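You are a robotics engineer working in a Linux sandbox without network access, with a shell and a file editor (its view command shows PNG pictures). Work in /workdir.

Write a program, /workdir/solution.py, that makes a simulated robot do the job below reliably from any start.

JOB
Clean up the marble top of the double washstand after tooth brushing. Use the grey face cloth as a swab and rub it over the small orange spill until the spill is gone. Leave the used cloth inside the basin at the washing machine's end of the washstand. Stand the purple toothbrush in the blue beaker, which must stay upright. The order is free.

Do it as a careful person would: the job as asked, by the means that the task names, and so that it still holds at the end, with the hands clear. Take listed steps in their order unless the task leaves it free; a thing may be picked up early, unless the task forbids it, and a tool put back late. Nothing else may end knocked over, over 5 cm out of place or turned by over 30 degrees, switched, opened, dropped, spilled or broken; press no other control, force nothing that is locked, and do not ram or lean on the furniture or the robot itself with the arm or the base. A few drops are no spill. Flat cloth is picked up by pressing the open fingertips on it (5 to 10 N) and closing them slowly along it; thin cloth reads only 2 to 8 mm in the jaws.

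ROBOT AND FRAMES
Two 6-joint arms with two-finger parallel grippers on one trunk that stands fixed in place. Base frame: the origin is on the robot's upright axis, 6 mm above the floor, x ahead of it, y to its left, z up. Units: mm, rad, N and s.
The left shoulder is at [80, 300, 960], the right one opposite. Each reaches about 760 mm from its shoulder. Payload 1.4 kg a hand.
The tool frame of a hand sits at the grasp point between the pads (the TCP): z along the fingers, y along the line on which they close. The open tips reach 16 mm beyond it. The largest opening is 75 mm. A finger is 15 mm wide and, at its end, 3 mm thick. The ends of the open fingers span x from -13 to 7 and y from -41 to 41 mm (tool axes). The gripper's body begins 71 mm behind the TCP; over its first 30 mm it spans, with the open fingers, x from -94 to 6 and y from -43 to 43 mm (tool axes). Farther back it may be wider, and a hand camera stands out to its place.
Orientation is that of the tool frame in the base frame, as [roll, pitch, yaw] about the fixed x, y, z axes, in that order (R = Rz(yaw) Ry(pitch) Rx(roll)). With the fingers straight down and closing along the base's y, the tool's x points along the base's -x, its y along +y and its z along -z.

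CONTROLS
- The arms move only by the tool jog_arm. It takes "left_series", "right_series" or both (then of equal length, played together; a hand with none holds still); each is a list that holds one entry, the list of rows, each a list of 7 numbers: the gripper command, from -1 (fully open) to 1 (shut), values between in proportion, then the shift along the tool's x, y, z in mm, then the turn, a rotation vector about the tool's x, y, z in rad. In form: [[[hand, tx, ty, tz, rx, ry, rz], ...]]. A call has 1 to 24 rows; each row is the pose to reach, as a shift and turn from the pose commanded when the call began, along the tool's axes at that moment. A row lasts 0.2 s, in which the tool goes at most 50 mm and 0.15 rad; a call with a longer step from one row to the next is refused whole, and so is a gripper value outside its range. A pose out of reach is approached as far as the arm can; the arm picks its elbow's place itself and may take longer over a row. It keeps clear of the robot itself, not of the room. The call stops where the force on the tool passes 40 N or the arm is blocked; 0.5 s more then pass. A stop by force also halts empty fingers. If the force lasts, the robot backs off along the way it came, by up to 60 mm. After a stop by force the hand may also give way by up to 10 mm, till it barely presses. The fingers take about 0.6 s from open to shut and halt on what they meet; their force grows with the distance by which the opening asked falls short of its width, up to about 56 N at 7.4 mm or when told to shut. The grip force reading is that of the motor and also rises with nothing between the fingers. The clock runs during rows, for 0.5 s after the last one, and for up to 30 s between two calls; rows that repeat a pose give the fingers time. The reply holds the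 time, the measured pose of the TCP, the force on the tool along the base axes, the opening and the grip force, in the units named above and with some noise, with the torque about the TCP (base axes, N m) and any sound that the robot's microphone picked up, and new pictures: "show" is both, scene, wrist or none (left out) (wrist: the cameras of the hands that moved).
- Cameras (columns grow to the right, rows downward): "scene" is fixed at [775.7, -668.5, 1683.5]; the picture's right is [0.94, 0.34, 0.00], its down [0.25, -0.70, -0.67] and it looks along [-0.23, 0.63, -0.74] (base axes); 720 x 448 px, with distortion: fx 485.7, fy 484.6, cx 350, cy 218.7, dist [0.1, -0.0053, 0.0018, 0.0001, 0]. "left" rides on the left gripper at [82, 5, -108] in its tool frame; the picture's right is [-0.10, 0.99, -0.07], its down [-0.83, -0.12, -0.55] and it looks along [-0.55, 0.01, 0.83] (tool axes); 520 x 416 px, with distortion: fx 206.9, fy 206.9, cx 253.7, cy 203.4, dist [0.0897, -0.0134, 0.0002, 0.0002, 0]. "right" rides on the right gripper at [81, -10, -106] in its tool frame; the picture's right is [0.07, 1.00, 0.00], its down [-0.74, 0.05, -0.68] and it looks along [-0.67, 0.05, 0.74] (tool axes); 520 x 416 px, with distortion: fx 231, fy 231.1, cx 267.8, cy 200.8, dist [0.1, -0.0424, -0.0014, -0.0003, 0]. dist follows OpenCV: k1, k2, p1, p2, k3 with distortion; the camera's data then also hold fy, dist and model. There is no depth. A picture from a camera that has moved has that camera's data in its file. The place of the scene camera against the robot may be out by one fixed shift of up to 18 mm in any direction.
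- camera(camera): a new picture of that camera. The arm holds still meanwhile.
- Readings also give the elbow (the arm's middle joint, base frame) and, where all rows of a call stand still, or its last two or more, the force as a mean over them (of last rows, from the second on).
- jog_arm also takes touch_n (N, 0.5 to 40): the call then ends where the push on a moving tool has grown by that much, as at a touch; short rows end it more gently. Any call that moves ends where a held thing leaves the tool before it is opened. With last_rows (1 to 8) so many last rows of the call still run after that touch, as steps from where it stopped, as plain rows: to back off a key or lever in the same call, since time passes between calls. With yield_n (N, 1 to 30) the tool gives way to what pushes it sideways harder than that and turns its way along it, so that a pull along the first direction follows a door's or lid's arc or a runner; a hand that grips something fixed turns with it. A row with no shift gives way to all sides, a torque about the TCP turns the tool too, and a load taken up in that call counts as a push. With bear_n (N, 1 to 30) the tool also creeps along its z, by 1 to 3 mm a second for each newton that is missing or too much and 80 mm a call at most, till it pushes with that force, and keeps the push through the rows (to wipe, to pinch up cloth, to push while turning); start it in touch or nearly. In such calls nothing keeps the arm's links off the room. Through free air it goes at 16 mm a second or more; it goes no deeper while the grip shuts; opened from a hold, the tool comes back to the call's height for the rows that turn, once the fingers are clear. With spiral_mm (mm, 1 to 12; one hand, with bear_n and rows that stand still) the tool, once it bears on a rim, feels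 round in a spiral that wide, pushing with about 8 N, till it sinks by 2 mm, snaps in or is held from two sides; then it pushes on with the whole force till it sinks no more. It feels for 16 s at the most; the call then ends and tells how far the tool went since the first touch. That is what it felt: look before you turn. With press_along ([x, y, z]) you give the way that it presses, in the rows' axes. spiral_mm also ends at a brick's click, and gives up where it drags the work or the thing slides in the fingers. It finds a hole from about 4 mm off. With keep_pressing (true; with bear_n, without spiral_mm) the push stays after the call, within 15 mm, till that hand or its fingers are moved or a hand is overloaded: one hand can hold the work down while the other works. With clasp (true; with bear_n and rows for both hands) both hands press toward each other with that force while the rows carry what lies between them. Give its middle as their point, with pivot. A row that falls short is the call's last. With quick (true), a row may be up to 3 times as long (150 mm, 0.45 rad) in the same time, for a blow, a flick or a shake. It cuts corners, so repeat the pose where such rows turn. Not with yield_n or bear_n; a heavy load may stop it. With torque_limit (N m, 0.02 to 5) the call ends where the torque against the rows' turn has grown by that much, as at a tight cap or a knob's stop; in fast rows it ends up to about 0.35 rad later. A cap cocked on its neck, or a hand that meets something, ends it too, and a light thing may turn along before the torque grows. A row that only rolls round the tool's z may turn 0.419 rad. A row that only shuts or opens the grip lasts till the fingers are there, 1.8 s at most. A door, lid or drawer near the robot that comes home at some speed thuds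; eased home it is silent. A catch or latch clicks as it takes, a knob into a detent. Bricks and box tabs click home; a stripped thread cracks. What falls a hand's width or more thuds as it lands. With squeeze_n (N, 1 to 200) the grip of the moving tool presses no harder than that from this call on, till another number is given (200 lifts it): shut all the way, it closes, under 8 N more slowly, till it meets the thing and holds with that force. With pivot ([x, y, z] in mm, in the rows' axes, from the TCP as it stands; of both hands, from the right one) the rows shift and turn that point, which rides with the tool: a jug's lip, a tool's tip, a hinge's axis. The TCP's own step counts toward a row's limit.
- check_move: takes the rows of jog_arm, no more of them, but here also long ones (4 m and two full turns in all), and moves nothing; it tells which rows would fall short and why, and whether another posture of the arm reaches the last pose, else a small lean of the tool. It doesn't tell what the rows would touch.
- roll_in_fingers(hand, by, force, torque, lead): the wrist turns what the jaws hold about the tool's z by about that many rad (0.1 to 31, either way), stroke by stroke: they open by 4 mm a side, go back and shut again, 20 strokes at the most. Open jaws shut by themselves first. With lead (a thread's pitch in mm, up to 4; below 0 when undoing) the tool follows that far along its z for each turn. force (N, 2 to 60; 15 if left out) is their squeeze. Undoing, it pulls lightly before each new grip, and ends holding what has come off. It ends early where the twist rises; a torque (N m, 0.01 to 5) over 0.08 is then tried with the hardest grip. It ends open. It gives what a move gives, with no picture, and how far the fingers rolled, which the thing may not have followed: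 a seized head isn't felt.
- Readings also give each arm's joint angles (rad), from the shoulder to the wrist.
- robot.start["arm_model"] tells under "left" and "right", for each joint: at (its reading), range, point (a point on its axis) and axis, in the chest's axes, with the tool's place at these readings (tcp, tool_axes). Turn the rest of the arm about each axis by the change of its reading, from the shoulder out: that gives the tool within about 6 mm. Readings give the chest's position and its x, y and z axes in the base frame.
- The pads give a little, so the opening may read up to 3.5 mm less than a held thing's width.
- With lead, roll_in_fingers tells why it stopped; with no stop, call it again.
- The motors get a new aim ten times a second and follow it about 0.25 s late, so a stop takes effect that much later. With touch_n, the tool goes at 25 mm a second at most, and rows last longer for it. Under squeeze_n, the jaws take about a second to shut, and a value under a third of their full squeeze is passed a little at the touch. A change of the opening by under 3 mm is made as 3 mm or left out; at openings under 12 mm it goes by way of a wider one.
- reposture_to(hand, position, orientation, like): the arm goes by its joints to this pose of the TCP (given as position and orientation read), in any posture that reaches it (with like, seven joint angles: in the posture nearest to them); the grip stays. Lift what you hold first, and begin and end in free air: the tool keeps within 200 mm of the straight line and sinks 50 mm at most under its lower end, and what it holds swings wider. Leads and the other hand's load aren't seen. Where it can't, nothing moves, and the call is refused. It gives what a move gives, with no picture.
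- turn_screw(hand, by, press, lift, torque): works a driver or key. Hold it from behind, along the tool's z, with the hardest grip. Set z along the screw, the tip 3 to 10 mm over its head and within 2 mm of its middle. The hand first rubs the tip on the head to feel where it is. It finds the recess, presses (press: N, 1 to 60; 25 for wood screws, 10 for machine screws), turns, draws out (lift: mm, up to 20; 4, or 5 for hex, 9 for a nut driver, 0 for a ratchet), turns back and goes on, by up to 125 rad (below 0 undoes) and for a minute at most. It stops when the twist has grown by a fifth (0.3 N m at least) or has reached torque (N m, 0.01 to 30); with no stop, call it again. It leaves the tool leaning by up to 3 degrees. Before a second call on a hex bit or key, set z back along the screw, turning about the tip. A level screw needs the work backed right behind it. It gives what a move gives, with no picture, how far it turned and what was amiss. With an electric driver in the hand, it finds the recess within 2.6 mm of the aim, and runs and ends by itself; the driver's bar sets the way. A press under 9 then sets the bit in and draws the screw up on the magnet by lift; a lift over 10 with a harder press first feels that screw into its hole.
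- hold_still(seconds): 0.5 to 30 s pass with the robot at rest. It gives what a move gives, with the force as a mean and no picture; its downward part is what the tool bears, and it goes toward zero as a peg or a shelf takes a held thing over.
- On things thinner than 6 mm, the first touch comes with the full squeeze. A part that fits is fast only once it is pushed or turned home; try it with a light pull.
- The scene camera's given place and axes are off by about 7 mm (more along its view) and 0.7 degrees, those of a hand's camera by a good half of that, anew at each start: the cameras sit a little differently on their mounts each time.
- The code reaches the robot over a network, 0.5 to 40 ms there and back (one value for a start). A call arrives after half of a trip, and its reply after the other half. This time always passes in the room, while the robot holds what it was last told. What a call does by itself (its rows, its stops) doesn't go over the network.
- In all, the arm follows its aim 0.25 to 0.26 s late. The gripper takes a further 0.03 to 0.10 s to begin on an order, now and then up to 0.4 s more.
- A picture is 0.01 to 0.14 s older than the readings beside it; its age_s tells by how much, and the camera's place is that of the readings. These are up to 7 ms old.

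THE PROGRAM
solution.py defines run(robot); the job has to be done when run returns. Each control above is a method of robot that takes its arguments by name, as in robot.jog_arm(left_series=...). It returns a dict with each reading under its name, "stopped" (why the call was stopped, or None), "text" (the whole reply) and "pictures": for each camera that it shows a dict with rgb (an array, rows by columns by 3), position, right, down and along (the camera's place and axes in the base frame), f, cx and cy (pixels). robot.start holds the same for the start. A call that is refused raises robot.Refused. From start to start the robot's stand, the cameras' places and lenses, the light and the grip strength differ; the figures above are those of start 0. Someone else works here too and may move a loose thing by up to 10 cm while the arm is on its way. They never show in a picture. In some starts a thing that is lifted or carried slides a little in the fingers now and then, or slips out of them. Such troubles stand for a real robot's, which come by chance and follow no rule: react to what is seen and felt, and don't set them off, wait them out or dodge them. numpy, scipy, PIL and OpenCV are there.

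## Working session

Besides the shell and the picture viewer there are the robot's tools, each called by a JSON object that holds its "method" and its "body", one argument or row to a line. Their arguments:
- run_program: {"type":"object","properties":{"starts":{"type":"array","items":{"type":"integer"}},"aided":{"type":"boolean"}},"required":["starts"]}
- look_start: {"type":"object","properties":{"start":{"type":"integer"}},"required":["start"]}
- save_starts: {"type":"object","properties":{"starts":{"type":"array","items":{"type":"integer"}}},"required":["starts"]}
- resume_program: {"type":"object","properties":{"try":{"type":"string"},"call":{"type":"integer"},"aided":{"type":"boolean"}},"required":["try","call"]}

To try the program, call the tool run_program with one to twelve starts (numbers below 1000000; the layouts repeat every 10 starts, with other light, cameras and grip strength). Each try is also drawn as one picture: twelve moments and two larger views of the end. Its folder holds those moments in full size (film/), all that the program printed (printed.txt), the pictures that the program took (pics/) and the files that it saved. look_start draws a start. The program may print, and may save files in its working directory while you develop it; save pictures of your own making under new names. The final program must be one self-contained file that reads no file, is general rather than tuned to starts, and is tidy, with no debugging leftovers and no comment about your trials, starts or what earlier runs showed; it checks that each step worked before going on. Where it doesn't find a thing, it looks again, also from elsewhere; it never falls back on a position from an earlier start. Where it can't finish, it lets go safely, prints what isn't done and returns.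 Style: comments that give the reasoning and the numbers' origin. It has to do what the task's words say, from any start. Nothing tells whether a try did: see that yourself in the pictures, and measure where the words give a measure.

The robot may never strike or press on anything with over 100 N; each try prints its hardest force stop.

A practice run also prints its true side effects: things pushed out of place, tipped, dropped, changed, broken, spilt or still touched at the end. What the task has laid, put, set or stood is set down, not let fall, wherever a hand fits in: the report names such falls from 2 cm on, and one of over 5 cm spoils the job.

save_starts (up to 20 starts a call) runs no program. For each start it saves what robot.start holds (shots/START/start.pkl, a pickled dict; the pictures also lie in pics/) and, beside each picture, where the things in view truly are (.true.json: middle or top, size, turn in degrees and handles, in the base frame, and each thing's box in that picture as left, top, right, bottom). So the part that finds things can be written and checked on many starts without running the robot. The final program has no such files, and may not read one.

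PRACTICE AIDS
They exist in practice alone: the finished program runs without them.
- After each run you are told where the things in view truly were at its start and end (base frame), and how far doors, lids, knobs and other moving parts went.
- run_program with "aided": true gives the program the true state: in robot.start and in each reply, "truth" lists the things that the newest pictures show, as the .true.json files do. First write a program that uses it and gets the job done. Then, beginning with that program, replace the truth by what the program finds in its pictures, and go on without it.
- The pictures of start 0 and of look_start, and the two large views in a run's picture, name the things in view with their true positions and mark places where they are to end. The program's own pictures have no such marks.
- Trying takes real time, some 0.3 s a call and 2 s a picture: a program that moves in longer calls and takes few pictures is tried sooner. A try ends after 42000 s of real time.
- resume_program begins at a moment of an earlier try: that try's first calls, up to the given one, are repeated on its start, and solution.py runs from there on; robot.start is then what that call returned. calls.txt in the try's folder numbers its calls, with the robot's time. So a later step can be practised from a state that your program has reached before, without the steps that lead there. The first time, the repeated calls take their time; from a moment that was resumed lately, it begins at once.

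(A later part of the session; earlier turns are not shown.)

```bash
cd /workdir && cat src/c_arm.py
```

```text
# ------------------------------------------------------------------------------ moving

class Linkage:
    """One arm's geometry, from robot.start["arm_model"].

    A turret carries three parallel hinges (shoulder, elbow, wrist); the last two axes
    cross in one point, the wrist's centre.  So each pose has one posture, in closed form.
    """
    JOINTS = [0, 1, 3, 4, 5, 6]       # the model's third joint is fixed

    def __init__(self, model, chest):
        self.points = np.array(model["point"])[self.JOINTS] + chest
        self.hinges = np.array([unit(model["axis"][i]) for i in self.JOINTS])
        self.angles = np.array(model["at"])[self.JOINTS]
        self.limits = np.array(model["range"])[self.JOINTS]
        self.tool = Pose(np.array(model["tcp"]) + chest, np.array(model["tool_axes"]).T)
        self.turret, shoulder, elbow, wrist, swivel, flange = self.points
        centre = swivel + self.hinges[4] * ((flange - swivel) @ self.hinges[4])
        self.centre = self.tool.R.T @ (centre - self.tool.p)
        self.shoulder = (length((shoulder - self.turret) * FLAT), shoulder[2])
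        self.links = length(np.array([elbow - shoulder, wrist - elbow, centre - wrist]))
        mirror = np.sign(self.hinges[0, 2])
        self.signs = np.array([mirror, 1, 1, 1, -mirror, -mirror])
        self.zero = self.angles - self.signs * self.bends(self.tool)

    def bends(self, pose):
        """The geometric angles of the joints for a pose, or None if it is too far."""
        upper, fore, last = self.links
        x, y, z = pose.p + pose.R @ self.centre - self.turret * FLAT
        heading = np.arctan2(y, x)
        hand = turn(-heading * UP) @ pose.R @ FINGERS_DOWN
        pitch, swivel, roll = Rotation.from_matrix(hand).as_euler("YXZ")
        out = np.hypot(x, y) - self.shoulder[0] + last * np.sin(pitch)
        up = z - self.shoulder[1] + last * np.cos(pitch)
        cosine = (out ** 2 + up ** 2 - upper ** 2 - fore ** 2) / (2 * upper * fore)
        if abs(cosine) > 1:
            return None
        elbow = np.arccos(cosine)
        shoulder = np.arctan2(out, up) - np.arctan2(fore * np.sin(elbow), upper + fore * cosine)
        return np.array([heading, shoulder, elbow, np.pi + pitch - shoulder - elbow, swivel, roll])

    def posture(self, pose):
        bends = self.bends(pose)
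        return None if bends is None else self.zero + self.signs * bends

    def slack(self, *poses):
        """The least angle that the poses leave to a joint's limit or a straight elbow."""
        least = np.inf
        for pose in poses:
            posture = self.posture(pose)
            if posture is None:
                return -1.0
            least = min(least, *(posture - self.limits[:, 0]), *(self.limits[:, 1] - posture),
                        posture[2] - self.zero[2] - 0.25)
        return least

    def forward(self, posture):
        """The tool's pose and the joints' places in a posture."""
        points, axes = np.r_[self.points, [self.tool.p]], self.tool.R
        for i in reversed(range(6)):
            swing = turn(self.hinges[i] * (posture[i] - self.angles[i]))
            points[i + 1:] = points[i] + (points[i + 1:] - points[i]) @ swing.T
            axes = swing @ axes
        return Pose(points[6], axes), points[:6]


def hand_balls(pose, opening):
    """The hand as balls (x, y, z, radius): tapering fingers, body, wrist and camera."""
    balls = [[-44, 0, -130, 36], [-44, 0, -166, 42], [20, 0, -122, 10], [88, 0, -116, 20]]
    for side in (-1, 1):
        balls += [[x, side * (opening / 2 + y), z, radius] for x, y, z, radius in
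                  ((-1, 2, 9, 7), (-5, 6, -8, 11), (-11, 11, -28, 16), (-18, 17, -50, 22))]
        balls += [[x, side * 22, -86, 30] for x in (-22, -66)]
    balls = np.array(balls, float)
    return np.c_[pose.p + balls[:, :3] @ pose.R.T, balls[:, 3]]


def arm_balls(linkage, posture, opening):
    """A whole arm as balls; its links and motors are about 90 mm thick."""
    pose, joints = linkage.forward(posture)
    centres = np.r_[np.linspace(joints[1], joints[2], 6), np.linspace(joints[2], joints[3], 6),
                    [joints[4]]]
    return np.r_[np.c_[centres, np.full(len(centres), 48.0)], hand_balls(pose, opening)]


class Arm:
    """One arm.  Moves count from its last command, which the soft arm trails by up to a
    centimetre, so that command is kept as aim beside the measured pose."""

    def __init__(self, robot, side, readings):
        self.robot, self.side, self.readings = robot, side, readings
        self.linkage = Linkage(readings["arm_model"][side], np.array(readings["chest position"]))
        self.aim, self.gap = self.pose, FULL_GAP
        # High and drawn in, a hand is clear of the washstand and of the other arm.
        self.home = Pose(self.linkage.turret * [1, 1.1, 0] + [220, 0, 1080], attitude(0, 0.35))

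    def read(self, name):
        return np.array(self.readings[f"{self.side}_{name}"])

    @property
    def pose(self):
        axes = Rotation.from_euler("xyz", self.read("orientation")).as_matrix()
        return Pose(self.read("position"), axes)

    @property
    def opening(self):
        return self.read("gripper_width")

    def balls(self):
        return arm_balls(self.linkage, self.read("joint angles")[Linkage.JOINTS], self.opening)

    def heading(self, point):
        return heading_of(point - self.linkage.turret)

    def reaches(self, pose, *shifts):
        """Whether the pose, also when shifted so, leaves the joints 3 degrees to spare."""
        return self.linkage.slack(pose, *(shifted(pose, by) for by in shifts)) > 0.05

    def choose(self, poses, *shifts):
        """The first of the poses that is in reach."""
        for pose in poses:
            if self.reaches(pose, *shifts):
                return pose
        raise Trouble(f"a place is out of the {self.side} arm's reach")

    def upright_at(self, point, roll, *shifts):
        """The pose with the fingertips at point that leans no more than the reach needs."""
        return self.choose((tip_at(point, attitude(self.heading(point), lean, roll))
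                            for lean in np.arange(0, 1.2, 0.03)), *shifts)

    def viewpoint(self, target, distance, floor, other):
        """The steepest pose that shows the target just beside the fingers, with these above
        floor and the arm a hand's width from the other one."""
        others = other.balls()

        def free(pose):
            if tip_of(pose)[2] < floor or not self.reaches(pose):
                return False
            own = arm_balls(self.linkage, self.linkage.posture(pose), FULL_GAP)[:, None]
            return np.min(length(own[..., :3] - others[:, :3]) - own[..., 3] - others[:, 3]) > 60

        poses = (Pose(target - axes @ (HAND_EYE + far * FREE_SIGHT), axes)
                 for far in distance + np.arange(0, 300, 30)
                 for axes in (attitude(self.heading(target), lean)
                              for lean in np.arange(-0.1, 1.3, 0.05)))
        return self.choose(filter(free, poses))

    def play(self, poses, gaps=None):
        """Go through the poses, one a row, with the fingers at these gaps."""
        rows = list(zip(poses, [self.gap] * len(poses) if gaps is None else gaps))
        for first in range(0, len(rows), 24):
            part, (origin, axes) = rows[first:first + 24], self.aim
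            series = [np.r_[1 - 2 * gap / FULL_GAP, (pose.p - origin) @ axes,
                            turn_between(axes, pose.R) @ axes].tolist() for pose, gap in part]
            reply = self.robot.jog_arm(show="none", **{f"{self.side}_series": [series]})
            self.readings.update(reply)
            self.aim, self.gap = part[-1]
            if reply["stopped"] or "out of reach" in reply["text"]:
                self.retake_aim()
                raise Trouble(reply["stopped"] or f"the {self.side} arm fell short")

    def retake_aim(self):
        """A call that ends early leaves the command unknown: command the measured pose."""
        self.aim = self.pose
        with suppress(self.robot.Refused):
            self.readings.update(self.robot.reposture_to(
                hand=self.side, position=self.read("position").tolist(),
                orientation=self.read("orientation").tolist(),
                like=self.read("joint angles").tolist()))

    def path(self, goal, step):
        """Rows to the goal: straight, or joint by joint where that line is out of reach."""
        start, swing = self.aim, turn_between(self.aim.R, goal.R)
        count = int(max(length(goal.p - start.p) / step, length(swing) / 0.12)) + 1
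        poses = [Pose(start.p + share * (goal.p - start.p), turn(share * swing) @ start.R)
                 for share in np.arange(1, count + 1) / count]
        ends = self.linkage.posture(start), self.linkage.posture(goal)
        if self.linkage.slack(*poses) > 0.02 or any(end is None for end in ends):
            return poses
        between = np.linspace(*ends, 2 * count + 1)[1:-1]
        return [self.linkage.forward(posture)[0] for posture in between] + [goal]

    def move(self, goal, step=35.0, gap=None):
        self.gap = self.gap if gap is None else gap
        self.play(self.path(goal, step))

    def grip(self, gap, rows=3):
        self.play([self.aim] * (rows + 1), [*np.linspace(self.gap, gap, rows + 1)[1:], gap])

    def rise_to(self, z):
        """Lift the fingertips straight up to z, leaning outward if the reach needs it."""
        tip = tip_of(self.pose)
        if tip[2] < z - 10:
            hinge = np.cross(level_way(self.heading(tip)), UP)
            self.move(self.choose(tip_at(at_height(tip, z), turn(lean * hinge) @ self.aim.R)
                                  for lean in np.arange(0, 1, 0.05)), step=20)

    def sink(self):
        """Aim 8 mm lower.  Gives how far the hand followed and the push that it meets."""
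        before = self.pose.p[2]
        self.play([shifted(self.aim, -8 * UP)] * 3)     # rows at rest give a mean force
        return before - self.pose.p[2], self.read("mean force")[2]

    def feel_down(self, depth):
        """Sink till the fingers bear on something.

        The joints' friction alone can stall the hand or read as a few newtons, so a
        touch needs both signs at once.
        """
        for _ in range(int(depth / 8) + 3):
            sunk, push = self.sink()
            if sunk < 3 and push > 4.5 or push > 15:
                return
        raise Trouble("the fingers met nothing where a surface was seen")

    def press(self, force):
        """Sink on from a touch till the push reads so much; about 2 N of it is friction."""
        for _ in range(4):
            if self.read("mean force")[2] < force:
                self.sink()
```

```bash
cd /workdir && cat src/d_job.py
```

```text
class Body:
    """Both arms and all cameras, and the best knowledge of the marble's height."""

    def __init__(self, robot):
        readings = dict(robot.start)
        self.robot = robot
        self.left, self.right = self.arms = [Arm(robot, side, readings)
                                             for side in ("left", "right")]
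        self.top = np.mean(SEARCH_Z)      # good for pointing a camera; measured later
        self.gains = {}

    def other(self, arm):
        return self.right if arm is self.left else self.left

    def picture(self, camera):
        """A new picture.  A camera's colour cast is fixed, so its first balance is kept."""
        data = self.robot.camera(camera=camera)["pictures"][camera]
        balls = np.vstack([arm.balls() for arm in self.arms])
        picture = Picture(data, balls, self.gains.get(camera))
        self.gains[camera] = picture.gain
        return picture

    def travel(self, arm, goal, gap=None):
        arm.rise_to(self.top + CLEARANCE)
        arm.move(goal, gap=gap)

    def rest(self, *arms):
        for arm in arms:
            if length(arm.aim.p - arm.home.p) > 1:
                self.travel(arm, arm.home)

    def look(self, arm, target, distance):
        """A picture of the target from an empty hand."""
        goal = arm.viewpoint(target, distance, self.top + CLEARANCE, self.other(arm))
        self.travel(arm, goal, FULL_GAP)
        return self.picture(arm.side)

    def seek(self, name, find):
        """What find makes of the scene, or else of views from each hand in turn."""
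        found = find(self.picture("scene"), self.top)
        for arm in (self.right, self.left):
            for heading, reach in product((0.0, 0.6, -0.6), (400.0, 600.0)):
                if found is None:
                    self.rest(self.other(arm))
                    spot = at_height(arm.linkage.turret + reach * level_way(heading), self.top)
                    found = find(self.look(arm, spot, 380), self.top)
        return seen(found, name)


def seen(found, name):
    if found is None:
        raise Trouble(f"the {name} is not to be seen")
    return found


# ------------------------------------------------------------------------------ the job

def hold(axis):
    """The brush in the tool's frame, with its neck just inside the fingertips."""
    return Brush(TIP - [0, 0, HANDLE_RADIUS] - NECK_AT * axis, axis)


class BrushWork:
    """Standing the toothbrush in the beaker, bristles up.

    The fingers take it across its neck, which stays above the rim.  Swinging the hand
    from upright to level then hangs it butt down, as low as the beaker's floor.
    """
    FLOOR = BEAKER_FLOOR - BEAKER_HEIGHT - 8      # from the rim; the arm stops 8 mm short

    def __init__(self, body):
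        self.body = body
        self.arm = self.grasp = self.rim = None
        self.held = None                          # the brush in the tool's frame

    def in_hand(self):
        return self.held is not None and self.arm.gap == 0 and self.arm.opening > 3

    def stand(self):
        if not self.in_hand():
            self.pick_up()
        self.lower(self.line_up())

    def stands(self):
        """Whether the beaker is seen upright with the brush in it."""
        if self.held is None or self.in_hand():
            return False
        self.body.rest(self.body.other(self.arm))
        self.arm.rise_to(self.rim[2] + 70)
        pictures = self.body.look(self.arm, self.rim - 30 * UP, 350), self.body.picture("scene")
        rims = [(picture, find_beaker(picture, self.body.top)) for picture in pictures]
        return any(rim is not None and holds_brush(picture, rim) for picture, rim in rims)

    def put_back(self):
        if self.in_hand():
            self.body.rest(self.body.other(self.arm))
            self.arm.move(self.hanging(self.arm, self.held, -170, 50))
            self.arm.move(shifted(self.grasp, 30 * UP))
            self.arm.feel_down(50)
            self.arm.grip(35)

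    def hanging(self, arm, held, out, up):
        """The pose that hangs the butt so far beyond and above the middle of the rim.

        The head slants toward the robot, to come to rest on the near side of the rim.
        """
        heading = arm.heading(self.rim)
        butt = self.rim + out * level_way(heading) + up * UP
        plumb = np.arctan2(-held.axis[0], -held.axis[2])
        return arm.choose(Pose(butt - axes @ held.butt, axes) for axes in (
            attitude(heading, plumb + slant) for slant in np.arange(0.25, 0.7, 0.05)))

    def plan(self, brush, arms):
        """The arm and the pose that take the brush most squarely and reach the beaker.

        The wrist can't point straight down far from the shoulder, so the hand may tilt
        along the brush (0.25 rad makes it level at the beaker), sway across it, or be
        skewed against it, which the closing fingers straighten.
        """
        neck = brush.butt + NECK_AT * brush.axis - HANDLE_RADIUS * UP
        angles = sorted(product(np.arange(-0.15, 0.5, 0.1), *[np.arange(-0.4, 0.45, 0.1)] * 2),
                        key=lambda a: abs(a[0] - 0.22) + 2.2 * abs(a[1]) + 2 * abs(a[2]))
        for (tilt, sway, skew), arm in product(angles, arms):
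            heading = heading_of(brush.axis) + skew
            grasp = tip_at(neck, turn(sway * level_way(heading)) @ attitude(heading, -tilt))
            if arm.reaches(grasp, 35 * UP):
                with suppress(Trouble):
                    for up in (50, self.FLOOR):
                        self.hanging(arm, hold(level_way(heading) @ grasp.R), 25, up)
                    return arm, grasp
        raise Trouble("the toothbrush lies out of reach")

    def locate(self):
        """Find beaker and brush, and gauge the top's height by how long the handle looks."""
        body = self.body
        body.rest(*body.arms)
        self.rim = at_height(body.seek("beaker", find_beaker), body.top + BEAKER_HEIGHT)
        brush = body.seek("toothbrush", find_brush)
        middle = brush.butt + 90 * brush.axis
        arm = min(body.arms, key=lambda arm: length(middle - arm.linkage.turret))
        body.rest(body.other(arm))
        picture = body.look(arm, middle, 240)
        butt, end = seen(find_handle(picture, body.top), "toothbrush")
        drop = (picture.eye[2] - butt[2]) * HANDLE_LENGTH / length(end - butt)
        body.top = picture.eye[2] - drop - HANDLE_RADIUS
        return seen(find_brush(picture, body.top), "toothbrush")

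    def pick_up(self):
        body = self.body
        arm, grasp = self.plan(self.locate(), body.arms)
        body.rest(body.other(arm))
        bias = np.zeros(3)                        # makes up for where the fingers skid to
        for _ in range(4):
            # The brush may have been moved meanwhile: look from just above it, and once
            # more with the fingers down.  They open only as far as the narrow ledge allows.
            arm.move(shifted(grasp, 35 * UP), gap=38)
            brush = seen(find_brush(body.picture(arm.side), body.top), "toothbrush")
            arm.move(shifted(self.plan(brush, [arm])[1], 25 * UP + bias))
            arm.feel_down(60)
            body.top = min(ball[2] - ball[3] for ball in hand_balls(arm.pose, arm.opening))
            brush = seen(find_brush(body.picture(arm.side), body.top), "toothbrush")
            grasp = self.plan(brush, [arm])[1]
            miss = (tip_of(arm.pose) - tip_of(grasp)) * FLAT
            if length(miss) < 12 and abs(miss @ brush.axis) < 7:
                arm.grip(0)
                # The neck reads 5 mm.  More is a corner of head or handle, a loose hold.
                if 3 < arm.opening < 6.8:
                    break
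                arm.grip(38)
            arm.move(shifted(arm.pose, 35 * UP))
            bias = bias - miss / 2 if length(miss) < 20 else bias
        else:
            raise Trouble("the fingers did not close on the toothbrush's neck")
        # The jaws have turned the brush into their own plane, the tool's x and z.
        self.arm, self.grasp = arm, grasp
        self.held = hold(unit(brush.axis @ arm.pose.R * [1, 0, 1]))
        arm.move(shifted(grasp, 35 * UP), step=15)
        if not self.in_hand():
            raise Trouble("the toothbrush did not come up with the fingers")

    def carried(self, held):
        place, axes = self.arm.pose
        return Brush(place + axes @ held.butt, axes @ held.axis)

    def line_up(self):
        """Bring the butt over the rim's middle.  Returns the rim as each camera saw it."""
        body, arm, helper = self.body, self.arm, self.body.other(self.arm)
        body.rest(helper)
        arm.move(self.hanging(arm, self.held, -170, 50), step=25)
        pictures = body.look(helper, self.rim, 480), body.picture("scene")
        rims = [rim for rim in (find_beaker(picture, body.top) for picture in pictures)
                if rim is not None]
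        self.rim = at_height(np.mean(seen(rims or None, "beaker"), axis=0),
                             body.top + BEAKER_HEIGHT)
        for up in (50, 25, 25, 25, 25):
            arm.move(self.hanging(arm, self.held, 0, up), step=20)
            offset, rims = self.gauge(("scene", helper.side))
            self.rim = self.carried(self.held).butt - offset
            if up < 50 and length(offset * FLAT) < 8:     # of the 30 mm that the mouth allows
                return rims
        raise Trouble("the toothbrush does not come over the beaker")

    def gauge(self, cameras):
        """The butt's offset from the rim's middle; also learns if it has swung in the jaws.

        A camera's place is too unsure to aim by, but its error cancels between a butt and
        a rim in one picture.  That holds across its line of sight, so two cameras give
        the whole offset.
        """
        pictures = [self.body.picture(camera) for camera in cameras]
        fits = []
        for swing in np.arange(-0.9, 0.91, 0.075):
            held = hold(turn([0, swing, 0]) @ self.held.axis)
            matches = [match_handle(picture, self.carried(held)) for picture in pictures]
            fits.append((0.1 * abs(swing) - sum(score for score, _ in matches), (held, matches)))
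        held, matches = best(fits)
        rims, weights, offsets = {}, [], []
        for camera, picture, (score, butt) in zip(cameras, pictures, matches):
            rim = find_beaker(picture, self.body.top)
            if rim is not None and score > 0.15 and picture.shows(butt - 10 * UP):
                sight = unit(butt - picture.eye)
                # Errors are about 4 mm across the sight and 25 mm along it.
                weights.append(np.eye(3) - (1 - 4 / 25) * np.outer(sight, sight))
                offsets.append(weights[-1] @ (butt - rim))
                rims[camera] = rim
        seen(rims or None, "toothbrush over the beaker")
        self.held = held
        return np.linalg.lstsq(np.vstack(weights), np.hstack(offsets), rcond=None)[0], rims

    def lower(self, rims):
        """Set the butt on the beaker's floor and let go, unless the beaker has shifted."""
        body, arm = self.body, self.arm
        above = arm.aim
        try:
            arm.move(self.hanging(arm, self.held, 10, self.FLOOR), step=12)
            for camera, before in rims.items():
                rim = find_beaker(body.picture(camera), body.top)
                if rim is not None and length((rim - before) * FLAT) > 25:
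                    raise Trouble("the beaker has moved from under the toothbrush")
            # Take the push off first, or the soft arm would spring down on to the rim.
            arm.move(Pose(arm.pose.p + 3 * UP, arm.aim.R))
        except Trouble:
            arm.move(above, step=15)
            raise
        arm.grip(34, rows=4)
        # Up before back: fingers that drag over the rim would tip the beaker.
        arm.move(shifted(arm.aim, 35 * UP - 10 * arm.aim.R[:, 2]), step=20)
        arm.move(shifted(arm.aim, 30 * UP - 70 * arm.aim.R[:, 2]))


class ClothWork:
    """Wiping the spill and leaving the cloth in the basin, with the hand on that side."""
    ROLL = 1.5        # turns the camera and the gripper's body away from rim and tap

    def __init__(self, body):
        self.body, self.arm = body, body.right
        self.drain = self.pinch = None
        self.spill = self.watched = None          # best estimate; as the left hand sees it
        self.stains = None                        # what is left of it, as offsets
        self.used = False

    def in_hand(self):
        """Cloth reads 2 to 8 mm in the jaws, but a thin fold may read nothing: then look."""
        arm = self.arm
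        if self.pinch is None or arm.gap > 0:
            return False
        if arm.opening > 1:
            return True
        picture = self.body.picture(arm.side)
        below = level_grid(tip_of(arm.pose) - 15 * UP, 20, 2)
        return picture.sample(cloth_mask(picture, self.used), below).mean() > 0.25

    def locate_spill(self):
        body = self.body
        body.rest(*body.arms)
        spill = body.seek("spill", find_spill)
        body.rest(self.arm)
        self.watched = seen(find_spill(body.look(body.left, spill, 300), body.top), "spill")
        self.post = body.left.aim
        self.spill = (spill + self.watched) / 2

    def locate_drain(self):
        """Either view alone may be 40 mm off; their errors are unrelated, so average."""
        body, arm = self.body, self.arm
        drain = body.seek("basin's drain", find_drain)
        body.rest(body.left)
        near = seen(find_drain(body.look(arm, drain, 380), body.top), "basin's drain")
        self.drain = near + np.clip((drain - near) / 2, -25, 25)

    def sight_cloth(self, picture, top):
        return find_cloth(picture, top + RIM_HEIGHT / 2, self.used)

    def pinch_pose(self, cloth):
        """Where to pinch: a little to the robot's side of the cloth's middle.

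        Draped over the basin's rim, the cloth has its middle on the rim's slope, where
        the fingers would skid; half its spread nearer, it lies on the flat ledge.  The
        fingers close along that ledge, unless the cloth is too far for that.
        """
        point = cloth.middle - 0.6 * cloth.shape[0] / np.sqrt(cloth.shape[0, 0])
        with suppress(Trouble):
            return self.arm.choose((tip_at(point, attitude(0, lean))
                                    for lean in np.arange(0, 0.35, 0.03)), 45 * UP)
        return self.arm.upright_at(point, 0, 45 * UP)

    def gather(self):
        """Close the fingers in stages, renewing the push that a flattening fold takes away."""
        for gap in (50, 25, 0):
            self.arm.press(9)
            with suppress(Trouble):               # a fold that gives way reads as a loss
                self.arm.grip(gap)
        self.arm.grip(0, rows=1)

    def pick_up(self):
        body, arm = self.body, self.arm
        if self.drain is None:
            self.locate_drain()
        cloth = body.seek("cloth", self.sight_cloth)
        body.rest(body.left)
        cloth = seen(self.sight_cloth(body.look(arm, cloth, 260), body.top), "cloth")
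        for _ in range(3):                        # it may be moved while the hand comes
            arm.move(shifted(self.pinch_pose(cloth), 45 * UP))
            before = cloth
            cloth = seen(self.sight_cloth(body.picture(arm.side), body.top), "cloth")
            if length(cloth.middle - before.middle) < 20:
                break
        self.pinch = self.pinch_pose(cloth)
        arm.move(shifted(self.pinch, 20 * UP))
        arm.feel_down(80)
        self.gather()
        if arm.opening < 1:                       # once more, while it is still pinned down
            arm.grip(FULL_GAP)
            self.gather()
        arm.rise_to(body.top + CLEARANCE)
        if not self.in_hand():
            raise Trouble("the cloth did not come up with the fingers")

    def over(self, point):
        return self.arm.upright_at(at_height(point, self.body.top + CLEARANCE), self.ROLL)

    def bed(self):
        """Where the cloth is to lie: on the basin's floor, with the fingers off the stopper."""
        return self.drain + [-30, 55, 0]

    def wipe(self):
        """One pass: press the cloth on and rub in a spiral that ends in the middle."""
        body, arm = self.body, self.arm
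        if self.spill is None:
            self.locate_spill()
        if not self.in_hand():
            self.pick_up()
        body.rest(body.left)
        # The spill's radius is about 28 mm and its place is unsure by about 15 mm.
        middle, radius = self.spill, 45
        if self.used and self.stains is not None:
            middle, radius = self.spill + self.stains.mean(axis=0), 35
        way = level_way(arm.heading(middle))
        touch = arm.upright_at(middle, self.ROLL, 40 * UP, radius * way, radius * way - 30 * UP)
        body.travel(arm, self.over(middle))
        arm.move(shifted(touch, 30 * UP), step=15)
        arm.feel_down(60)
        arm.press(7)
        # Leaning fingers skid outward under the push; aim that much nearer.
        pressed = shifted(arm.aim, (middle - tip_of(arm.pose)) * FLAT)
        radii = np.interp(np.arange(120), [0, 32, 48, 119], [0, radius, radius, 0])
        self.used = True
        arm.play([shifted(pressed, r * level_way(row * np.pi / 8)) for row, r in enumerate(radii)])

    def wiped(self):
        """Whether the left hand sees bare marble from where it saw the spill before."""
        body = self.body
        if not self.used:
            return False
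        body.travel(self.arm, self.over(self.bed()))
        body.travel(body.left, self.post)
        stains = seen(find_stains(body.picture("left"), self.watched), "wiped marble")
        body.rest(body.left)
        self.stains = stains
        return len(stains) < 3                    # under 10 mm2 is grain

    def stow(self):
        body, arm = self.body, self.arm
        if not self.in_hand():
            self.pick_up()
        touch = arm.upright_at(self.bed(), self.ROLL, (BASIN_DEPTH + RIM_HEIGHT) * UP)
        body.travel(arm, self.over(self.bed()))
        arm.move(shifted(touch, (BASIN_DEPTH + RIM_HEIGHT) * UP), step=25)
        self.set_down(touch, draw=[0, -30, 0])

    def set_down(self, touch, draw=(0, 0, 0)):
        """Feel the ground, draw the cloth along just above the stopper's height, let go."""
        arm = self.arm
        arm.move(shifted(touch, 45 * UP), step=15)
        arm.feel_down(80)
        ground = arm.pose.p[2]
        for _ in range(6):
            if arm.pose.p[2] < ground + 13:
                arm.move(shifted(arm.aim, 10 * UP))
        arm.move(shifted(arm.aim, draw), step=10)
        arm.grip(40, rows=4)
        arm.rise_to(self.body.top + RIM_HEIGHT)

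    def stowed(self):
        """Whether the cloth is seen on the basin's floor, which spans 160 by 240 mm."""
        if self.drain is None or self.in_hand():
            return False
        picture = self.body.look(self.arm, self.drain, 380)
        cloth = find_cloth(picture, self.drain[2] + 15, self.used)
        return cloth is not None and length((cloth.middle - self.drain) * FLAT) < 120

    def put_back(self):
        if self.in_hand():
            self.body.travel(self.arm, self.over(self.pinch.p))
            self.set_down(self.pinch)


def run(robot):
    body = Body(robot)
    brush, cloth = BrushWork(body), ClothWork(body)

    def attempt(action, *arguments):
        try:
            return action(*arguments)
        except (Trouble, robot.Refused) as trouble:
            print(f"Trouble: {trouble}.")
            return None

    def achieve(work, check, tries):
        for _ in range(tries):
            attempt(work)
            if attempt(check):
                return True
        return False

    if not achieve(brush.stand, brush.stands, 5):
        print("Not done: the toothbrush is not seen standing in the beaker.")
        attempt(brush.put_back)
    if not achieve(cloth.wipe, cloth.wiped, 10):
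        print("Not done: the spill is not seen to be gone.")
    if not achieve(cloth.stow, cloth.stowed, 3):
        print("Not done: the cloth is not seen in the basin.")
        attempt(cloth.put_back)
    for arm in body.arms:
        attempt(body.rest, arm)
```

```bash
cd /workdir && cat dev/tracer.py dev/build.sh; ls dev runs | head -100; cat dev/rep.py dev/neck.py dev/pin.py dev/pk.py
```

```text
# ---- dev tracing
import pickle, sys, traceback, time as _time
_run = run
def _f(v):
    if v is None: return '--'
    if isinstance(v, Pose): return 'P' + _f(v.p)
    if isinstance(v, Brush): return 'B' + _f(v.butt) + _f(100 * v.axis)
    if isinstance(v, Arm): return v.side[0]
    if isinstance(v, Picture): return 'pic%d%s' % (v.k, v.cam[0])
    if isinstance(v, np.ndarray): return '(' + ','.join('%d' % round(x) for x in v.ravel()) + ')' if v.size <= 6 else 'n%d' % len(v) + _f(v.mean(axis=0))
    if isinstance(v, (tuple, list)): return ' '.join(_f(x) for x in v)
    if isinstance(v, dict): return ' '.join(k[0] + _f(x) for k, x in v.items())
    if isinstance(v, float): return '%.1f' % v
    if callable(v): return ''
    return str(v)
class _Proxy:
    def __init__(s, robot):
        s.r = robot; s.start = robot.start; s.Refused = robot.Refused; s.log = [('start', robot.start)]; s.tag = ['']; s.t = 0
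    def __getattr__(s, n):
        f = getattr(s.r, n)
        def g(**k):
            r = f(**k); s.log.append((s.tag[-1], r)); s.t = r.get('time', s.t)
            for x in r:
                if 'sound' in x or 'heard' in x or 'reach' in x: print('  !!', len(s.log) - 1, x, r[x])
            return r
        return g
def run(robot):
    px = _Proxy(robot); so = sys.stdout; out = open('out.txt', 'w')
    class Tee:
        def write(s, x): out.write(x); so.write(x)
        def flush(s): pass
    sys.stdout = Tee()
    def wrap(owner, name, tag=False, state=False):
        f = owner[name] if isinstance(owner, dict) else getattr(owner, name)
        def g(*a, **k):
            if tag: px.tag.append(name); print(f'[{len(px.log)-1} t{px.t}] >> {type(a[0]).__name__}.{name}', file=out)
            try: r = f(*a, **k)
            finally:
                if tag: px.tag.pop()
            extra = ' held' + _f(a[0].held) if name == 'gauge' else ''
            if state: s = a[0]; extra = f' e{_f(s.pose.p - s.aim.p)} lean {np.arccos(min(1,-s.aim.R[2,2])):.2f} F{_f(s.read("contact_force"))} w{s.opening}'
            print(f'[{len(px.log)-1}] {name} {_f(a[1:] if tag else a)} -> {_f(r)}{extra}', file=out)
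            return r
        if isinstance(owner, dict): owner[name] = g
        else: setattr(owner, name, g)
    pic = Body.picture
    def picture(s, camera):
        p = pic(s, camera); p.k = len(px.log) - 1; p.cam = camera; return p
    Body.picture = picture
    G = globals()
    for n in list(G):
        if n.startswith('find_') and n != 'find_handle' or n == 'holds_brush': wrap(G, n)
    for n in ('move', 'grip', 'sink'): wrap(Arm, n, state=True)
    for c in (BrushWork, ClothWork):
        for n in list(vars(c)):
            if callable(getattr(c, n)) and n[0] != '_' and n not in ('hanging', 'carried', 'over', 'bed', 'sight_cloth', 'pinch_pose', 'in_hand', 'grasps', 'in_basin'): wrap(c, n, tag=True)
    if 'sabotage' in G: G['sabotage'](px)
    t0 = _time.process_time()
    try: _run(px)
    except Exception: print('CRASH'); traceback.print_exc(file=sys.stdout)
    finally:
        print('cpu', _time.process_time() - t0, file=out)
        sys.stdout = so; out.close(); pickle.dump(px.log, open('log.pkl', 'wb'))
#!/bin/bash
cd /workdir
python3 - "$@" <<'PY'
import sys,glob
s='\n\n\n'.join(open(f).read().strip('\n') for f in sorted(glob.glob('src/*.py')))+'\n'
for a in sys.argv[1:]: s+=open('dev/%s.py'%a).read()
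open('solution.py','w').write(s); compile(s,'s','exec'); print(len(s.splitlines()),'lines')
PY
dev:
aided.py
base.py
build.sh
ev.py
geo.py
mont.py
neck.py
pin.py
pk.py
rep.py
t1.py
t2.py
t3.py
t4.py
t5.py
t6.py
t7.py
t8.py
t9.py
tracer.py

runs:
002_start1
003_start0
004_start0
005_start0
006_start0
007_start1
007_start2
007_start3
007_start5
007_start6
007_start7
007_start8
007_start9
009_start20
009_start24
010_start21
010_start22
010_start23
010_start25
010_start26
010_start27
010_start28
010_start29
010_start33
010_start36
011_start21
011_start23
011_start26
011_start27
011_start33
011_start36
from ev import *
import re
ims=[];lab=[]
for d in sorted(glob.glob('/workdir/runs/%s_start*'%sys.argv[1]),key=lambda d:int(d.split('start')[1])):
    i=int(d.split('start')[1]); txt=open(d+'/out.txt').read(); L=pickle.load(open(d+'/log.pkl','rb'))
    g=lambda pat:re.findall(pat,txt)
    print(i,'arm',g(r'grip (.) 0 .* w([\d.]+)')[:1],'looks',len(g('find_brush')),'top',g(r'find_brush \S+ ([\d.]+)')[-3::2],'lineup',[re.sub(r'[^a-z]','',x) for x in g(r'line_up  -> (.*)')],g(r'gauge .* held.*,(-?\d+)\)'),'pinch',g(r'grip r 0 .*F\(.*,(-?\d+)\) w([\d.]+)')[-2:-1],'stains',[x[:12] for x in g(r'find_stains .* -> (.*)')],'bed',g(r'sink.* -> (\S+ \S+) e')[-1:],g(r'(?m)^(?:Trouble|Not done|CRASH|  !!).*'))
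    last={}
    for k,t,n,p,st,T in pics(L): last[t,n=='scene']=p
    def crop(p,c,r):
        u,v=np.clip(p.pixels(c),0,p.size).astype(int); im=cv2.copyMakeBorder(p.rgb[...,::-1].copy(),r,r,r,r,0); return im[v:v+2*r,u:u+2*r]
    vec=lambda x:np.array(eval(x),float); blank=np.zeros((100,100,3),np.uint8)
    x=g(r'find_stains \S+ (\(.*?\))'); ims.append(crop(last['wiped',False],vec(x[-1]),70) if x else blank)
    x=g(r'holds_brush \S+[lr] (\(.*?\))'); ims.append(crop(last['stands',False],vec(x[-1])-20*UP,70) if x else blank)
    x=g(r'find_drain .* -> (\(.*?\))'); ims.append(crop(last['stowed',False],vec(x[-1]),100) if ('stowed',False) in last else blank)
    lab+=[str(i),'','']
mont(ims,'/workdir/pics/m.png',9,150,lab)
from ev import *
import re
ims=[];lab=[]
for pat in sys.argv[1:]:
  for d in sorted(glob.glob('/workdir/runs/%s_start*'%pat),key=lambda d:int(d.split('start')[1])):
    i=int(d.split('start')[1]); L=pickle.load(open(d+'/log.pkl','rb')); o,R=frame(i); txt=open(d+'/out.txt').read()
    dev=[np.array(eval(b))-eval(a) for a,b in re.findall(r'find_held_butt \S+ B(\(.*?\))\S+ -> (\(.*\))',txt)]
    for k,t,n,p,st,T in pics(L):
        if n=='scene' or not 30<st[n+'_gripper_width']<45 or L[k+1][1].get(n+'_gripper_width',99)>15: continue
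        r=L[k+1][1]; P=Pose(np.array(st[n+'_position']),Rot.from_euler('xyz',st[n+'_orientation']).as_matrix()); Q=Pose(np.array(r[n+'_position']),Rot.from_euler('xyz',r[n+'_orientation']).as_matrix())
        top=min(b[2]-b[3] for b in hand_balls(P,38)); b=find_brush(p,top)
        print(i,n[0],'along %.0f->%.0f'%((tip_of(P)-b.butt)@b.axis,(tip_of(Q)-b.butt)@b.axis),'dz %.1f'%(tip_of(Q)[2]-top),'tilt %.2f sway %.2f'%(-b.axis@Q.R[:,2],Q.R[2,1]),'w',r[n+'_gripper_width'],'grip',r[n+'_grip_force'],'Fz',st[n+'_mean force'][2],'dev',[int(length(x)) for x in dev[:4]])
        if i in(26,28,33,21): u,v=p.pixels(tip_of(P)).astype(int); ims.append(np.clip(p.rgb[v-70:v+130,u-80:u+80,::-1]*1.6,0,255).astype(np.uint8)); lab.append(str(i))
if ims: mont(ims,'/workdir/pics/m.png',4,280,lab)
from ev import *
for pat in sys.argv[1:]:
  for d in sorted(glob.glob('/workdir/runs/%s_start*'%pat),key=lambda d:int(d.split('start')[1])):
    i=int(d.split('start')[1]); L=pickle.load(open(d+'/log.pkl','rb')); o,R=frame(i); s=''; prev=None; n=0
    for k,(t,r) in enumerate(L):
        if 'right_position' not in r: continue
        P=Pose(np.array(r['right_position']),Rot.from_euler('xyz',r['right_orientation']).as_matrix()); q=(tip_of(P)-o)@R; w=r['right_gripper_width']
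        F=r.get('right_mean force',r['right_contact_force'])
        if abs(q[1])<150 and q[0]<-120 and q[2]<35 and k>3 and (F[2]>4 or w<70):
            if prev is not None and prev<9 and w<9: continue
            s+=' (%d,%d)F%.0f'%(q[0],q[2],F[2])+('w%.1f'%w if w<70 else ''); prev=w; n+=1
        elif prev is not None and prev<9: s+=' UP%.1f'%w; prev=None
    print(i,s[:300])
# usage: pk.py cols width run:call,call ...   (picture at or after each call)
from ev import *
ims=[];lab=[]
for a in sys.argv[3:]:
    run,cs=a.split(':'); L=pickle.load(open(glob.glob('/workdir/runs/%s/log.pkl'%run)[0],'rb'))
    for c in map(int,cs.split(',')):
        while not L[c][1].get('pictures'): c+=1
        for n,p in L[c][1]['pictures'].items(): ims.append(p['rgb'][...,::-1].copy()); lab.append(f'{run} {c} {n}')
mont(ims,'/workdir/pics/m.png',int(sys.argv[1]),int(sys.argv[2]),lab)
```

```bash
cd /workdir && sed -i 's/body.look(arm, cloth, 260)/body.look(arm, cloth.middle, 260)/' src/d_job.py && sed -i "s/print('CRASH'); traceback.print_exc(file=sys.stdout)/print('CRASH', repr(sys.exc_info()[1])[:100]); traceback.print_exc(file=out)/" dev/tracer.py && dev/build.sh tracer && cat dev/ev.py dev/geo.py dev/mont.py; cd dev; python3 neck.py 011; python3 -m pyflakes ../solution.py 2>&1 | head
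```

```text
1143 lines
import sys,glob,pickle,os
from geo import frame,truth,shot,Rot
from mont import mont
exec(''.join(open(f).read() for f in sorted(glob.glob('/workdir/src/[a-c]_*.py'))))
np.set_printoptions(precision=0,suppress=True,linewidth=220)
def pics(L):
    st={}; T={}; gains={}
    lk={h:Linkage(L[0][1]['arm_model'][h],np.array(L[0][1]['chest position'])) for h in('left','right')}
    for k,(t,r) in enumerate(L):
        st.update(r)
        for x in r.get('truth') or []: T[x['name']]=x
        for n,c in (r.get('pictures') or {}).items():
            balls=np.vstack([arm_balls(lk[h],np.array(st[h+'_joint angles'])[Linkage.JOINTS],st[h+'_gripper_width']) for h in lk])
            p=Picture(c,balls,gains.get(n)); p.rgb=c['rgb']
            if k: gains[n]=p.gain
            yield k,t,n,p,dict(st),dict(T)
def f3(v): return '--' if v is None else '('+','.join('%d'%round(x) for x in v)+')'
import numpy as np, cv2, pickle, json
from scipy.spatial.transform import Rotation as Rot
np.set_printoptions(precision=1, suppress=True, linewidth=200)
def K(c): return np.array([[c['f'],0,c['cx']],[0,c.get('fy',c['f']),c['cy']],[0,0,1.]])
def RC(c): return np.array([c['right'],c['down'],c['along']],float)
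def proj(c,P):
    P=(np.atleast_2d(P)-c['position'])@RC(c).T
    return cv2.projectPoints(P,np.zeros(3),np.zeros(3),K(c),np.array(c['dist'],float))[0][:,0]
def ray(c,uv):
    n=cv2.undistortPoints(np.array(uv,float).reshape(-1,1,2),K(c),np.array(c['dist'],float))[:,0]
    return np.c_[n,np.ones(len(n))]@RC(c)
def onz(c,uv,z):
    d=ray(c,uv); return c['position']+d*((z-c['position'][2])/d[:,2:])
def truth(i):
    T={}
    for c in ('scene','left','right'):
        for t in json.load(open(f'/workdir/shots/{i}/pics/000_{c}.true.json'))['things']: T[t['name']]=t
    return T
def shot(i): return pickle.load(open(f'/workdir/shots/{i}/start.pkl','rb'))
def frame(i):
    T=truth(i%10); b=np.array(T['right basin']['top']); a=np.radians(T['right basin']['yaw']+90)
    z=T['toothbrush']['foot_top_z'][0]
    return np.array([b[0],b[1],z]),Rot.from_euler('z',a).as_matrix()
def ortho(c,o,R,xs,ys,dz=0):
    X,Y=np.meshgrid(xs,ys,indexing='ij'); P=np.stack([X,Y,X*0+dz],-1).reshape(-1,3)@R.T+o
    uv=proj(c,P).reshape(*X.shape,2).astype(np.float32)
    return cv2.remap(c['rgb'],uv[...,0],uv[...,1],cv2.INTER_CUBIC)
import cv2,sys,numpy as np,os
def mont(files,out,cols=3,w=None,labels=None):
    ims=[cv2.imread(f) if isinstance(f,str) else f for f in files]
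    w=w or 520; h=max(int(im.shape[0]*w/im.shape[1]) for im in ims)
    T=[]
    for k,(f,im) in enumerate(zip(files,ims)):
        im=cv2.resize(im,(w,int(im.shape[0]*w/im.shape[1])),interpolation=cv2.INTER_AREA if w<im.shape[1] else cv2.INTER_CUBIC)
        t=np.zeros((h,w,3),np.uint8); t[:im.shape[0]]=im
        lab=labels[k] if labels else (os.path.basename(f)[:-4] if isinstance(f,str) else str(k))
        cv2.putText(t,lab,(4,16),0,.5,(0,255,255),1); T.append(t)
    while len(T)%cols: T.append(np.zeros_like(T[0]))
    cv2.imwrite(out,np.vstack([np.hstack(T[i:i+cols]) for i in range(0,len(T),cols)]))
if __name__=='__main__':
    mont(sys.argv[3:],'/workdir/pics/m.png',int(sys.argv[1]),int(sys.argv[2]))
21 l along 126->127 dz 0.1 tilt 0.24 sway 0.04 w 5.0 grip 58.2 Fz 6.84 dev []
23 r along 118->116 dz 0.5 tilt 0.27 sway 0.01 w 10.7 grip 52.7 Fz 7.15 dev []
23 r along 121->121 dz -0.1 tilt 0.28 sway -0.02 w 5.0 grip 53.0 Fz 7.35 dev []
23 r along 126->124 dz 0.2 tilt 0.26 sway 0.01 w 5.0 grip 52.8 Fz 5.46 dev []
26 r along 123->123 dz 0.2 tilt 0.27 sway -0.01 w 5.0 grip 55.0 Fz 8.9 dev []
27 l along 126->125 dz -0.5 tilt 0.05 sway -0.01 w 5.0 grip 53.1 Fz 8.78 dev []
33 r along 121->120 dz 0.0 tilt 0.27 sway -0.01 w 5.1 grip 52.8 Fz 8.24 dev []
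33 r along 122->122 dz -0.0 tilt 0.26 sway -0.02 w 5.0 grip 52.9 Fz 5.47 dev []
36 r along 122->122 dz 0.1 tilt 0.27 sway -0.01 w 5.1 grip 54.8 Fz 8.97 dev []
python3.13: No module named pyflakes
```

{"method": "run_program", "body": {
  "starts": [36]
}}

```text
start 36: the program ran to its end; ended at 177 s after 108 calls; force stops 0; side effects: none; picture: runs/012_start36/film.png
truly, at the start (base frame, mm): grey face cloth middle [386.0, -587.0, 895.0], its own corners [[399.0, -575.0, 890.0], [370.0, -653.0, 878.0], [361.0, -625.0, 876.0], [442.0, -551.0, 883.0]], 39% lying open; right basin top [593.0, -584.0, 753.0], turned -90.0 degrees; toothbrush middle [385.0, -71.0, 882.0], turned -90.0 degrees; rinsing beaker middle [705.0, -189.0, 926.0], turned -89.0 degrees; top vanity drawer middle [535.0, -204.0, 760.0], slid to 0.0 (shut 0.0, open 336.0); left basin stopper middle [617.0, 186.0, 765.0], slid to 15.0 (shut 0.0, open 15.0); second vanity drawer middle [525.0, -204.0, 576.0], slid to 0.0 (shut 0.0, open 336.0); right basin stopper middle [613.0, -584.0, 765.0], slid to 15.0 (shut 0.0, open 15.0)
truly, at the end (base frame, mm): grey face cloth middle [603.0, -534.0, 767.0], its own corners [[618.0, -527.0, 753.0], [609.0, -547.0, 752.0], [604.0, -564.0, 764.0], [614.0, -492.0, 757.0]], 21% lying open; right basin top [593.0, -584.0, 753.0], turned -90.0 degrees; toothbrush middle [682.0, -191.0, 957.0], turned -176.0 degrees; rinsing beaker middle [705.0, -189.0, 926.0], turned -89.0 degrees; top vanity drawer middle [535.0, -204.0, 760.0], slid to 0.0 (shut 0.0, open 336.0)
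truly, parts that move: top vanity drawer slides from 0 (shut) to 336 (open) mm: 0 at the start, 0 to 0 on the way, 0 at the end; left basin stopper slides from 0 (shut) to 15 (open) mm: 15 at the start, 15 to 15 on the way, 15 at the end; second vanity drawer slides from 0 (shut) to 336 (open) mm: 0 at the start, 0 to 0 on the way, 0 at the end; right basin stopper slides from 0 (shut) to 15 (open) mm: 15 at the start, 15 to 15 on the way, 15 at the end; left basin tap lever turns from 0 (shut) to 28 (open) degrees: -0 at the start, -0 to -0 on the way, -0 at the end; nail lamp sixty seconds button slides from 0 (shut) to 3 (open) mm: -0 at the start, -0 to -0 on the way, -0 at the end; lavender soap pump slides from 0 (shut) to 12 (open) mm: -0 at the start, -0 to -0 on the way, -0 at the end; left basin tap head turns from -60 (shut) to 60 (open) degrees: 58 at the start, 58 to 58 on the way, 58 at the end
```

```bash
cd /workdir/dev; python3 rep.py 012; python3 pin.py 012; grep -n -A60 'ClothWork.pick_up' ../runs/012_start36/out.txt | cut -c1-140 | head -70
```

```text
36 arm [('r', '5.1')] looks 4 top ['875.6', '875.2'] lineup ['sl'] ['-34', '-34'] pinch [('11', '7.4')] stains ['()'] bed ['1.4 5.3'] []
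36  (-222,3)F7 (-221,3)F10 (-224,2)F7w47.7 (-224,2)F9w47.7 (-223,2)F14w48.3 (-224,1)F12w25.3 (-224,2)F11w7.4 UP2.9
71:[44 t52.7] >> ClothWork.pick_up
72-[44 t52.7] >> ClothWork.locate_drain
73-[45] find_drain pic45s 875.2 -> (640,-571,754)
74-[46] move l P(280,330,1080) -> -- e(0,0,-4) lean 0.35 F(1,-2,-4) w74.9
75-[47] move r P(494,-503,1029) -> -- e(1,3,4) lean 0.40 F(-10,5,-6) w74.9
76-[48] find_drain pic48r 875.2 -> (610,-586,754)
77-[48] locate_drain  -> --
78-[49] find_cloth pic49s 886.2 False -> (409,-575,886) n3(422,440,0)
79-[50] move r P(389,-559,1027) -> -- e(2,2,-3) lean 0.25 F(-4,3,-4) w74.9
80-[51] find_cloth pic51r 886.2 False -> (387,-599,886) n3(534,361,0)
81-[52] move r P(366,-607,947) -> -- e(1,1,5) lean 0.06 F(-1,2,0) w74.9
82-[53] find_cloth pic53r 886.2 False -> (393,-598,886) n3(505,321,0)
83-[54] move r P(372,-605,922) -> -- e(-1,-2,6) lean 0.06 F(1,-1,2) w74.9
84-[55] sink r -> 9.6 1.7 e(-1,-1,5) lean 0.06 F(0,0,1) w74.9
85-[56] sink r -> 7.0 2.3 e(0,-2,6) lean 0.06 F(1,-2,2) w74.9
86-[57] sink r -> 7.7 1.7 e(0,-2,6) lean 0.06 F(1,0,1) w74.9
87-[58] sink r -> 7.0 2.2 e(-1,-1,7) lean 0.06 F(1,0,2) w74.9
88-[59] sink r -> 3.4 6.5 e(-2,0,11) lean 0.06 F(4,-4,6) w74.9
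89-[60] sink r -> 0.4 10.2 e(-2,0,19) lean 0.06 F(5,-6,10) w74.9
90-[60 t69.6] >> ClothWork.gather
91-[61] grip r 50 -> -- e(-4,2,18) lean 0.06 F(-7,6,4) w47.7
92-[62] sink r -> 0.3 8.9 e(-5,1,26) lean 0.06 F(-5,5,8) w47.7
93-[63] sink r -> 0.2 13.6 e(-4,1,34) lean 0.06 F(3,0,15) w48.3
94-[64] grip r 25 -> -- e(-5,4,34) lean 0.06 F(-2,2,12) w25.3
95-[65] grip r 0 -> -- e(-4,3,34) lean 0.06 F(-3,4,11) w7.4
96-[66] grip r 0 -> -- e(-4,3,34) lean 0.06 F(-3,3,12) w7.4
97-[66] gather  -> --
98-[67] move r P(365,-600,1021) -> -- e(0,-1,-4) lean 0.25 F(0,-1,-1) w2.9
99-[67] pick_up  -> --
100-[68] move r P(469,-214,1021) -> -- e(-1,-1,2) lean 0.15 F(-4,-2,-3) w2.9
101-[69] move r P(471,-213,921) -> -- e(0,0,4) lean 0.00 F(-8,-2,-2) w2.9
102-[70] sink r -> 5.9 1.9 e(2,1,7) lean 0.00 F(0,0,2) w2.9
103-[71] sink r -> 8.4 2.3 e(1,0,6) lean 0.00 F(0,1,1) w2.9
104-[72] sink r -> 7.7 2.1 e(2,1,6) lean 0.00 F(0,0,2) w2.9
105-[73] sink r -> 4.9 3.3 e(4,1,10) lean 0.00 F(0,0,3) w2.9
106-[74] sink r -> 4.6 4.6 e(4,1,13) lean 0.00 F(0,0,4) w2.9
107-[75] sink r -> 1.5 8.8 e(4,1,19) lean 0.00 F(4,1,8) w2.9
108-[80] wipe  -> --
109-[80 t135.7] >> ClothWork.wiped
110-[81] move r P(475,-216,1021) -> -- e(0,0,-7) lean 0.15 F(-5,-2,-5) w2.9
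111-[82] move r P(587,-520,1019) -> -- e(-2,1,4) lean 0.54 F(-12,5,-5) w2.9
112-[83] move l P(417,-126,1018) -> -- e(2,4,4) lean 0.65 F(-8,11,-6) w74.9
113-[84] find_stains pic84l (454,-214,875) -> ()
114-[85] move l P(280,330,1080) -> -- e(1,0,-3) lean 0.35 F(0,-1,-2) w74.9
115-[85] wiped  -> True
116-[85 t147.1] >> ClothWork.stow
117-[86] move r P(587,-520,1019) -> -- e(-2,0,4) lean 0.54 F(-8,2,-3) w2.9
118-[87] move r P(590,-521,912) -> -- e(-1,1,6) lean 0.36 F(-6,2,0) w2.9
119-[87 t149.3] >> ClothWork.set_down
120-[88] move r P(590,-521,814) -> -- e(2,0,9) lean 0.36 F(-3,1,1) w2.9
121-[89] sink r -> 7.4 1.5 e(2,0,9) lean 0.36 F(-1,1,2) w2.9
122-[90] sink r -> 7.9 1.9 e(2,0,9) lean 0.36 F(0,0,2) w2.9
123-[91] sink r -> 8.6 1.7 e(2,0,9) lean 0.36 F(0,0,2) w2.9
124-[92] sink r -> 7.4 1.8 e(3,-1,9) lean 0.36 F(0,1,2) w2.9
125-[93] sink r -> 8.2 1.8 e(4,-1,9) lean 0.36 F(0,0,1) w2.9
126-[94] sink r -> 5.4 2.5 e(6,-2,12) lean 0.36 F(0,0,2) w2.9
127-[95] sink r -> 4.3 3.4 e(7,-2,16) lean 0.36 F(-2,1,2) w2.9
128-[96] sink r -> 1.4 5.3 e(10,-3,22) lean 0.36 F(-4,2,4) w2.9
129-[97] move r P(590,-521,760) -> -- e(10,-3,13) lean 0.36 F(2,0,3) w2.9
130-[98] move r P(590,-521,770) -> -- e(9,-3,4) lean 0.36 F(3,-1,-1) w2.9
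131-[99] move r P(590,-521,780) -> -- e(3,-1,-4) lean 0.36 F(4,-1,-3) w2.9
```

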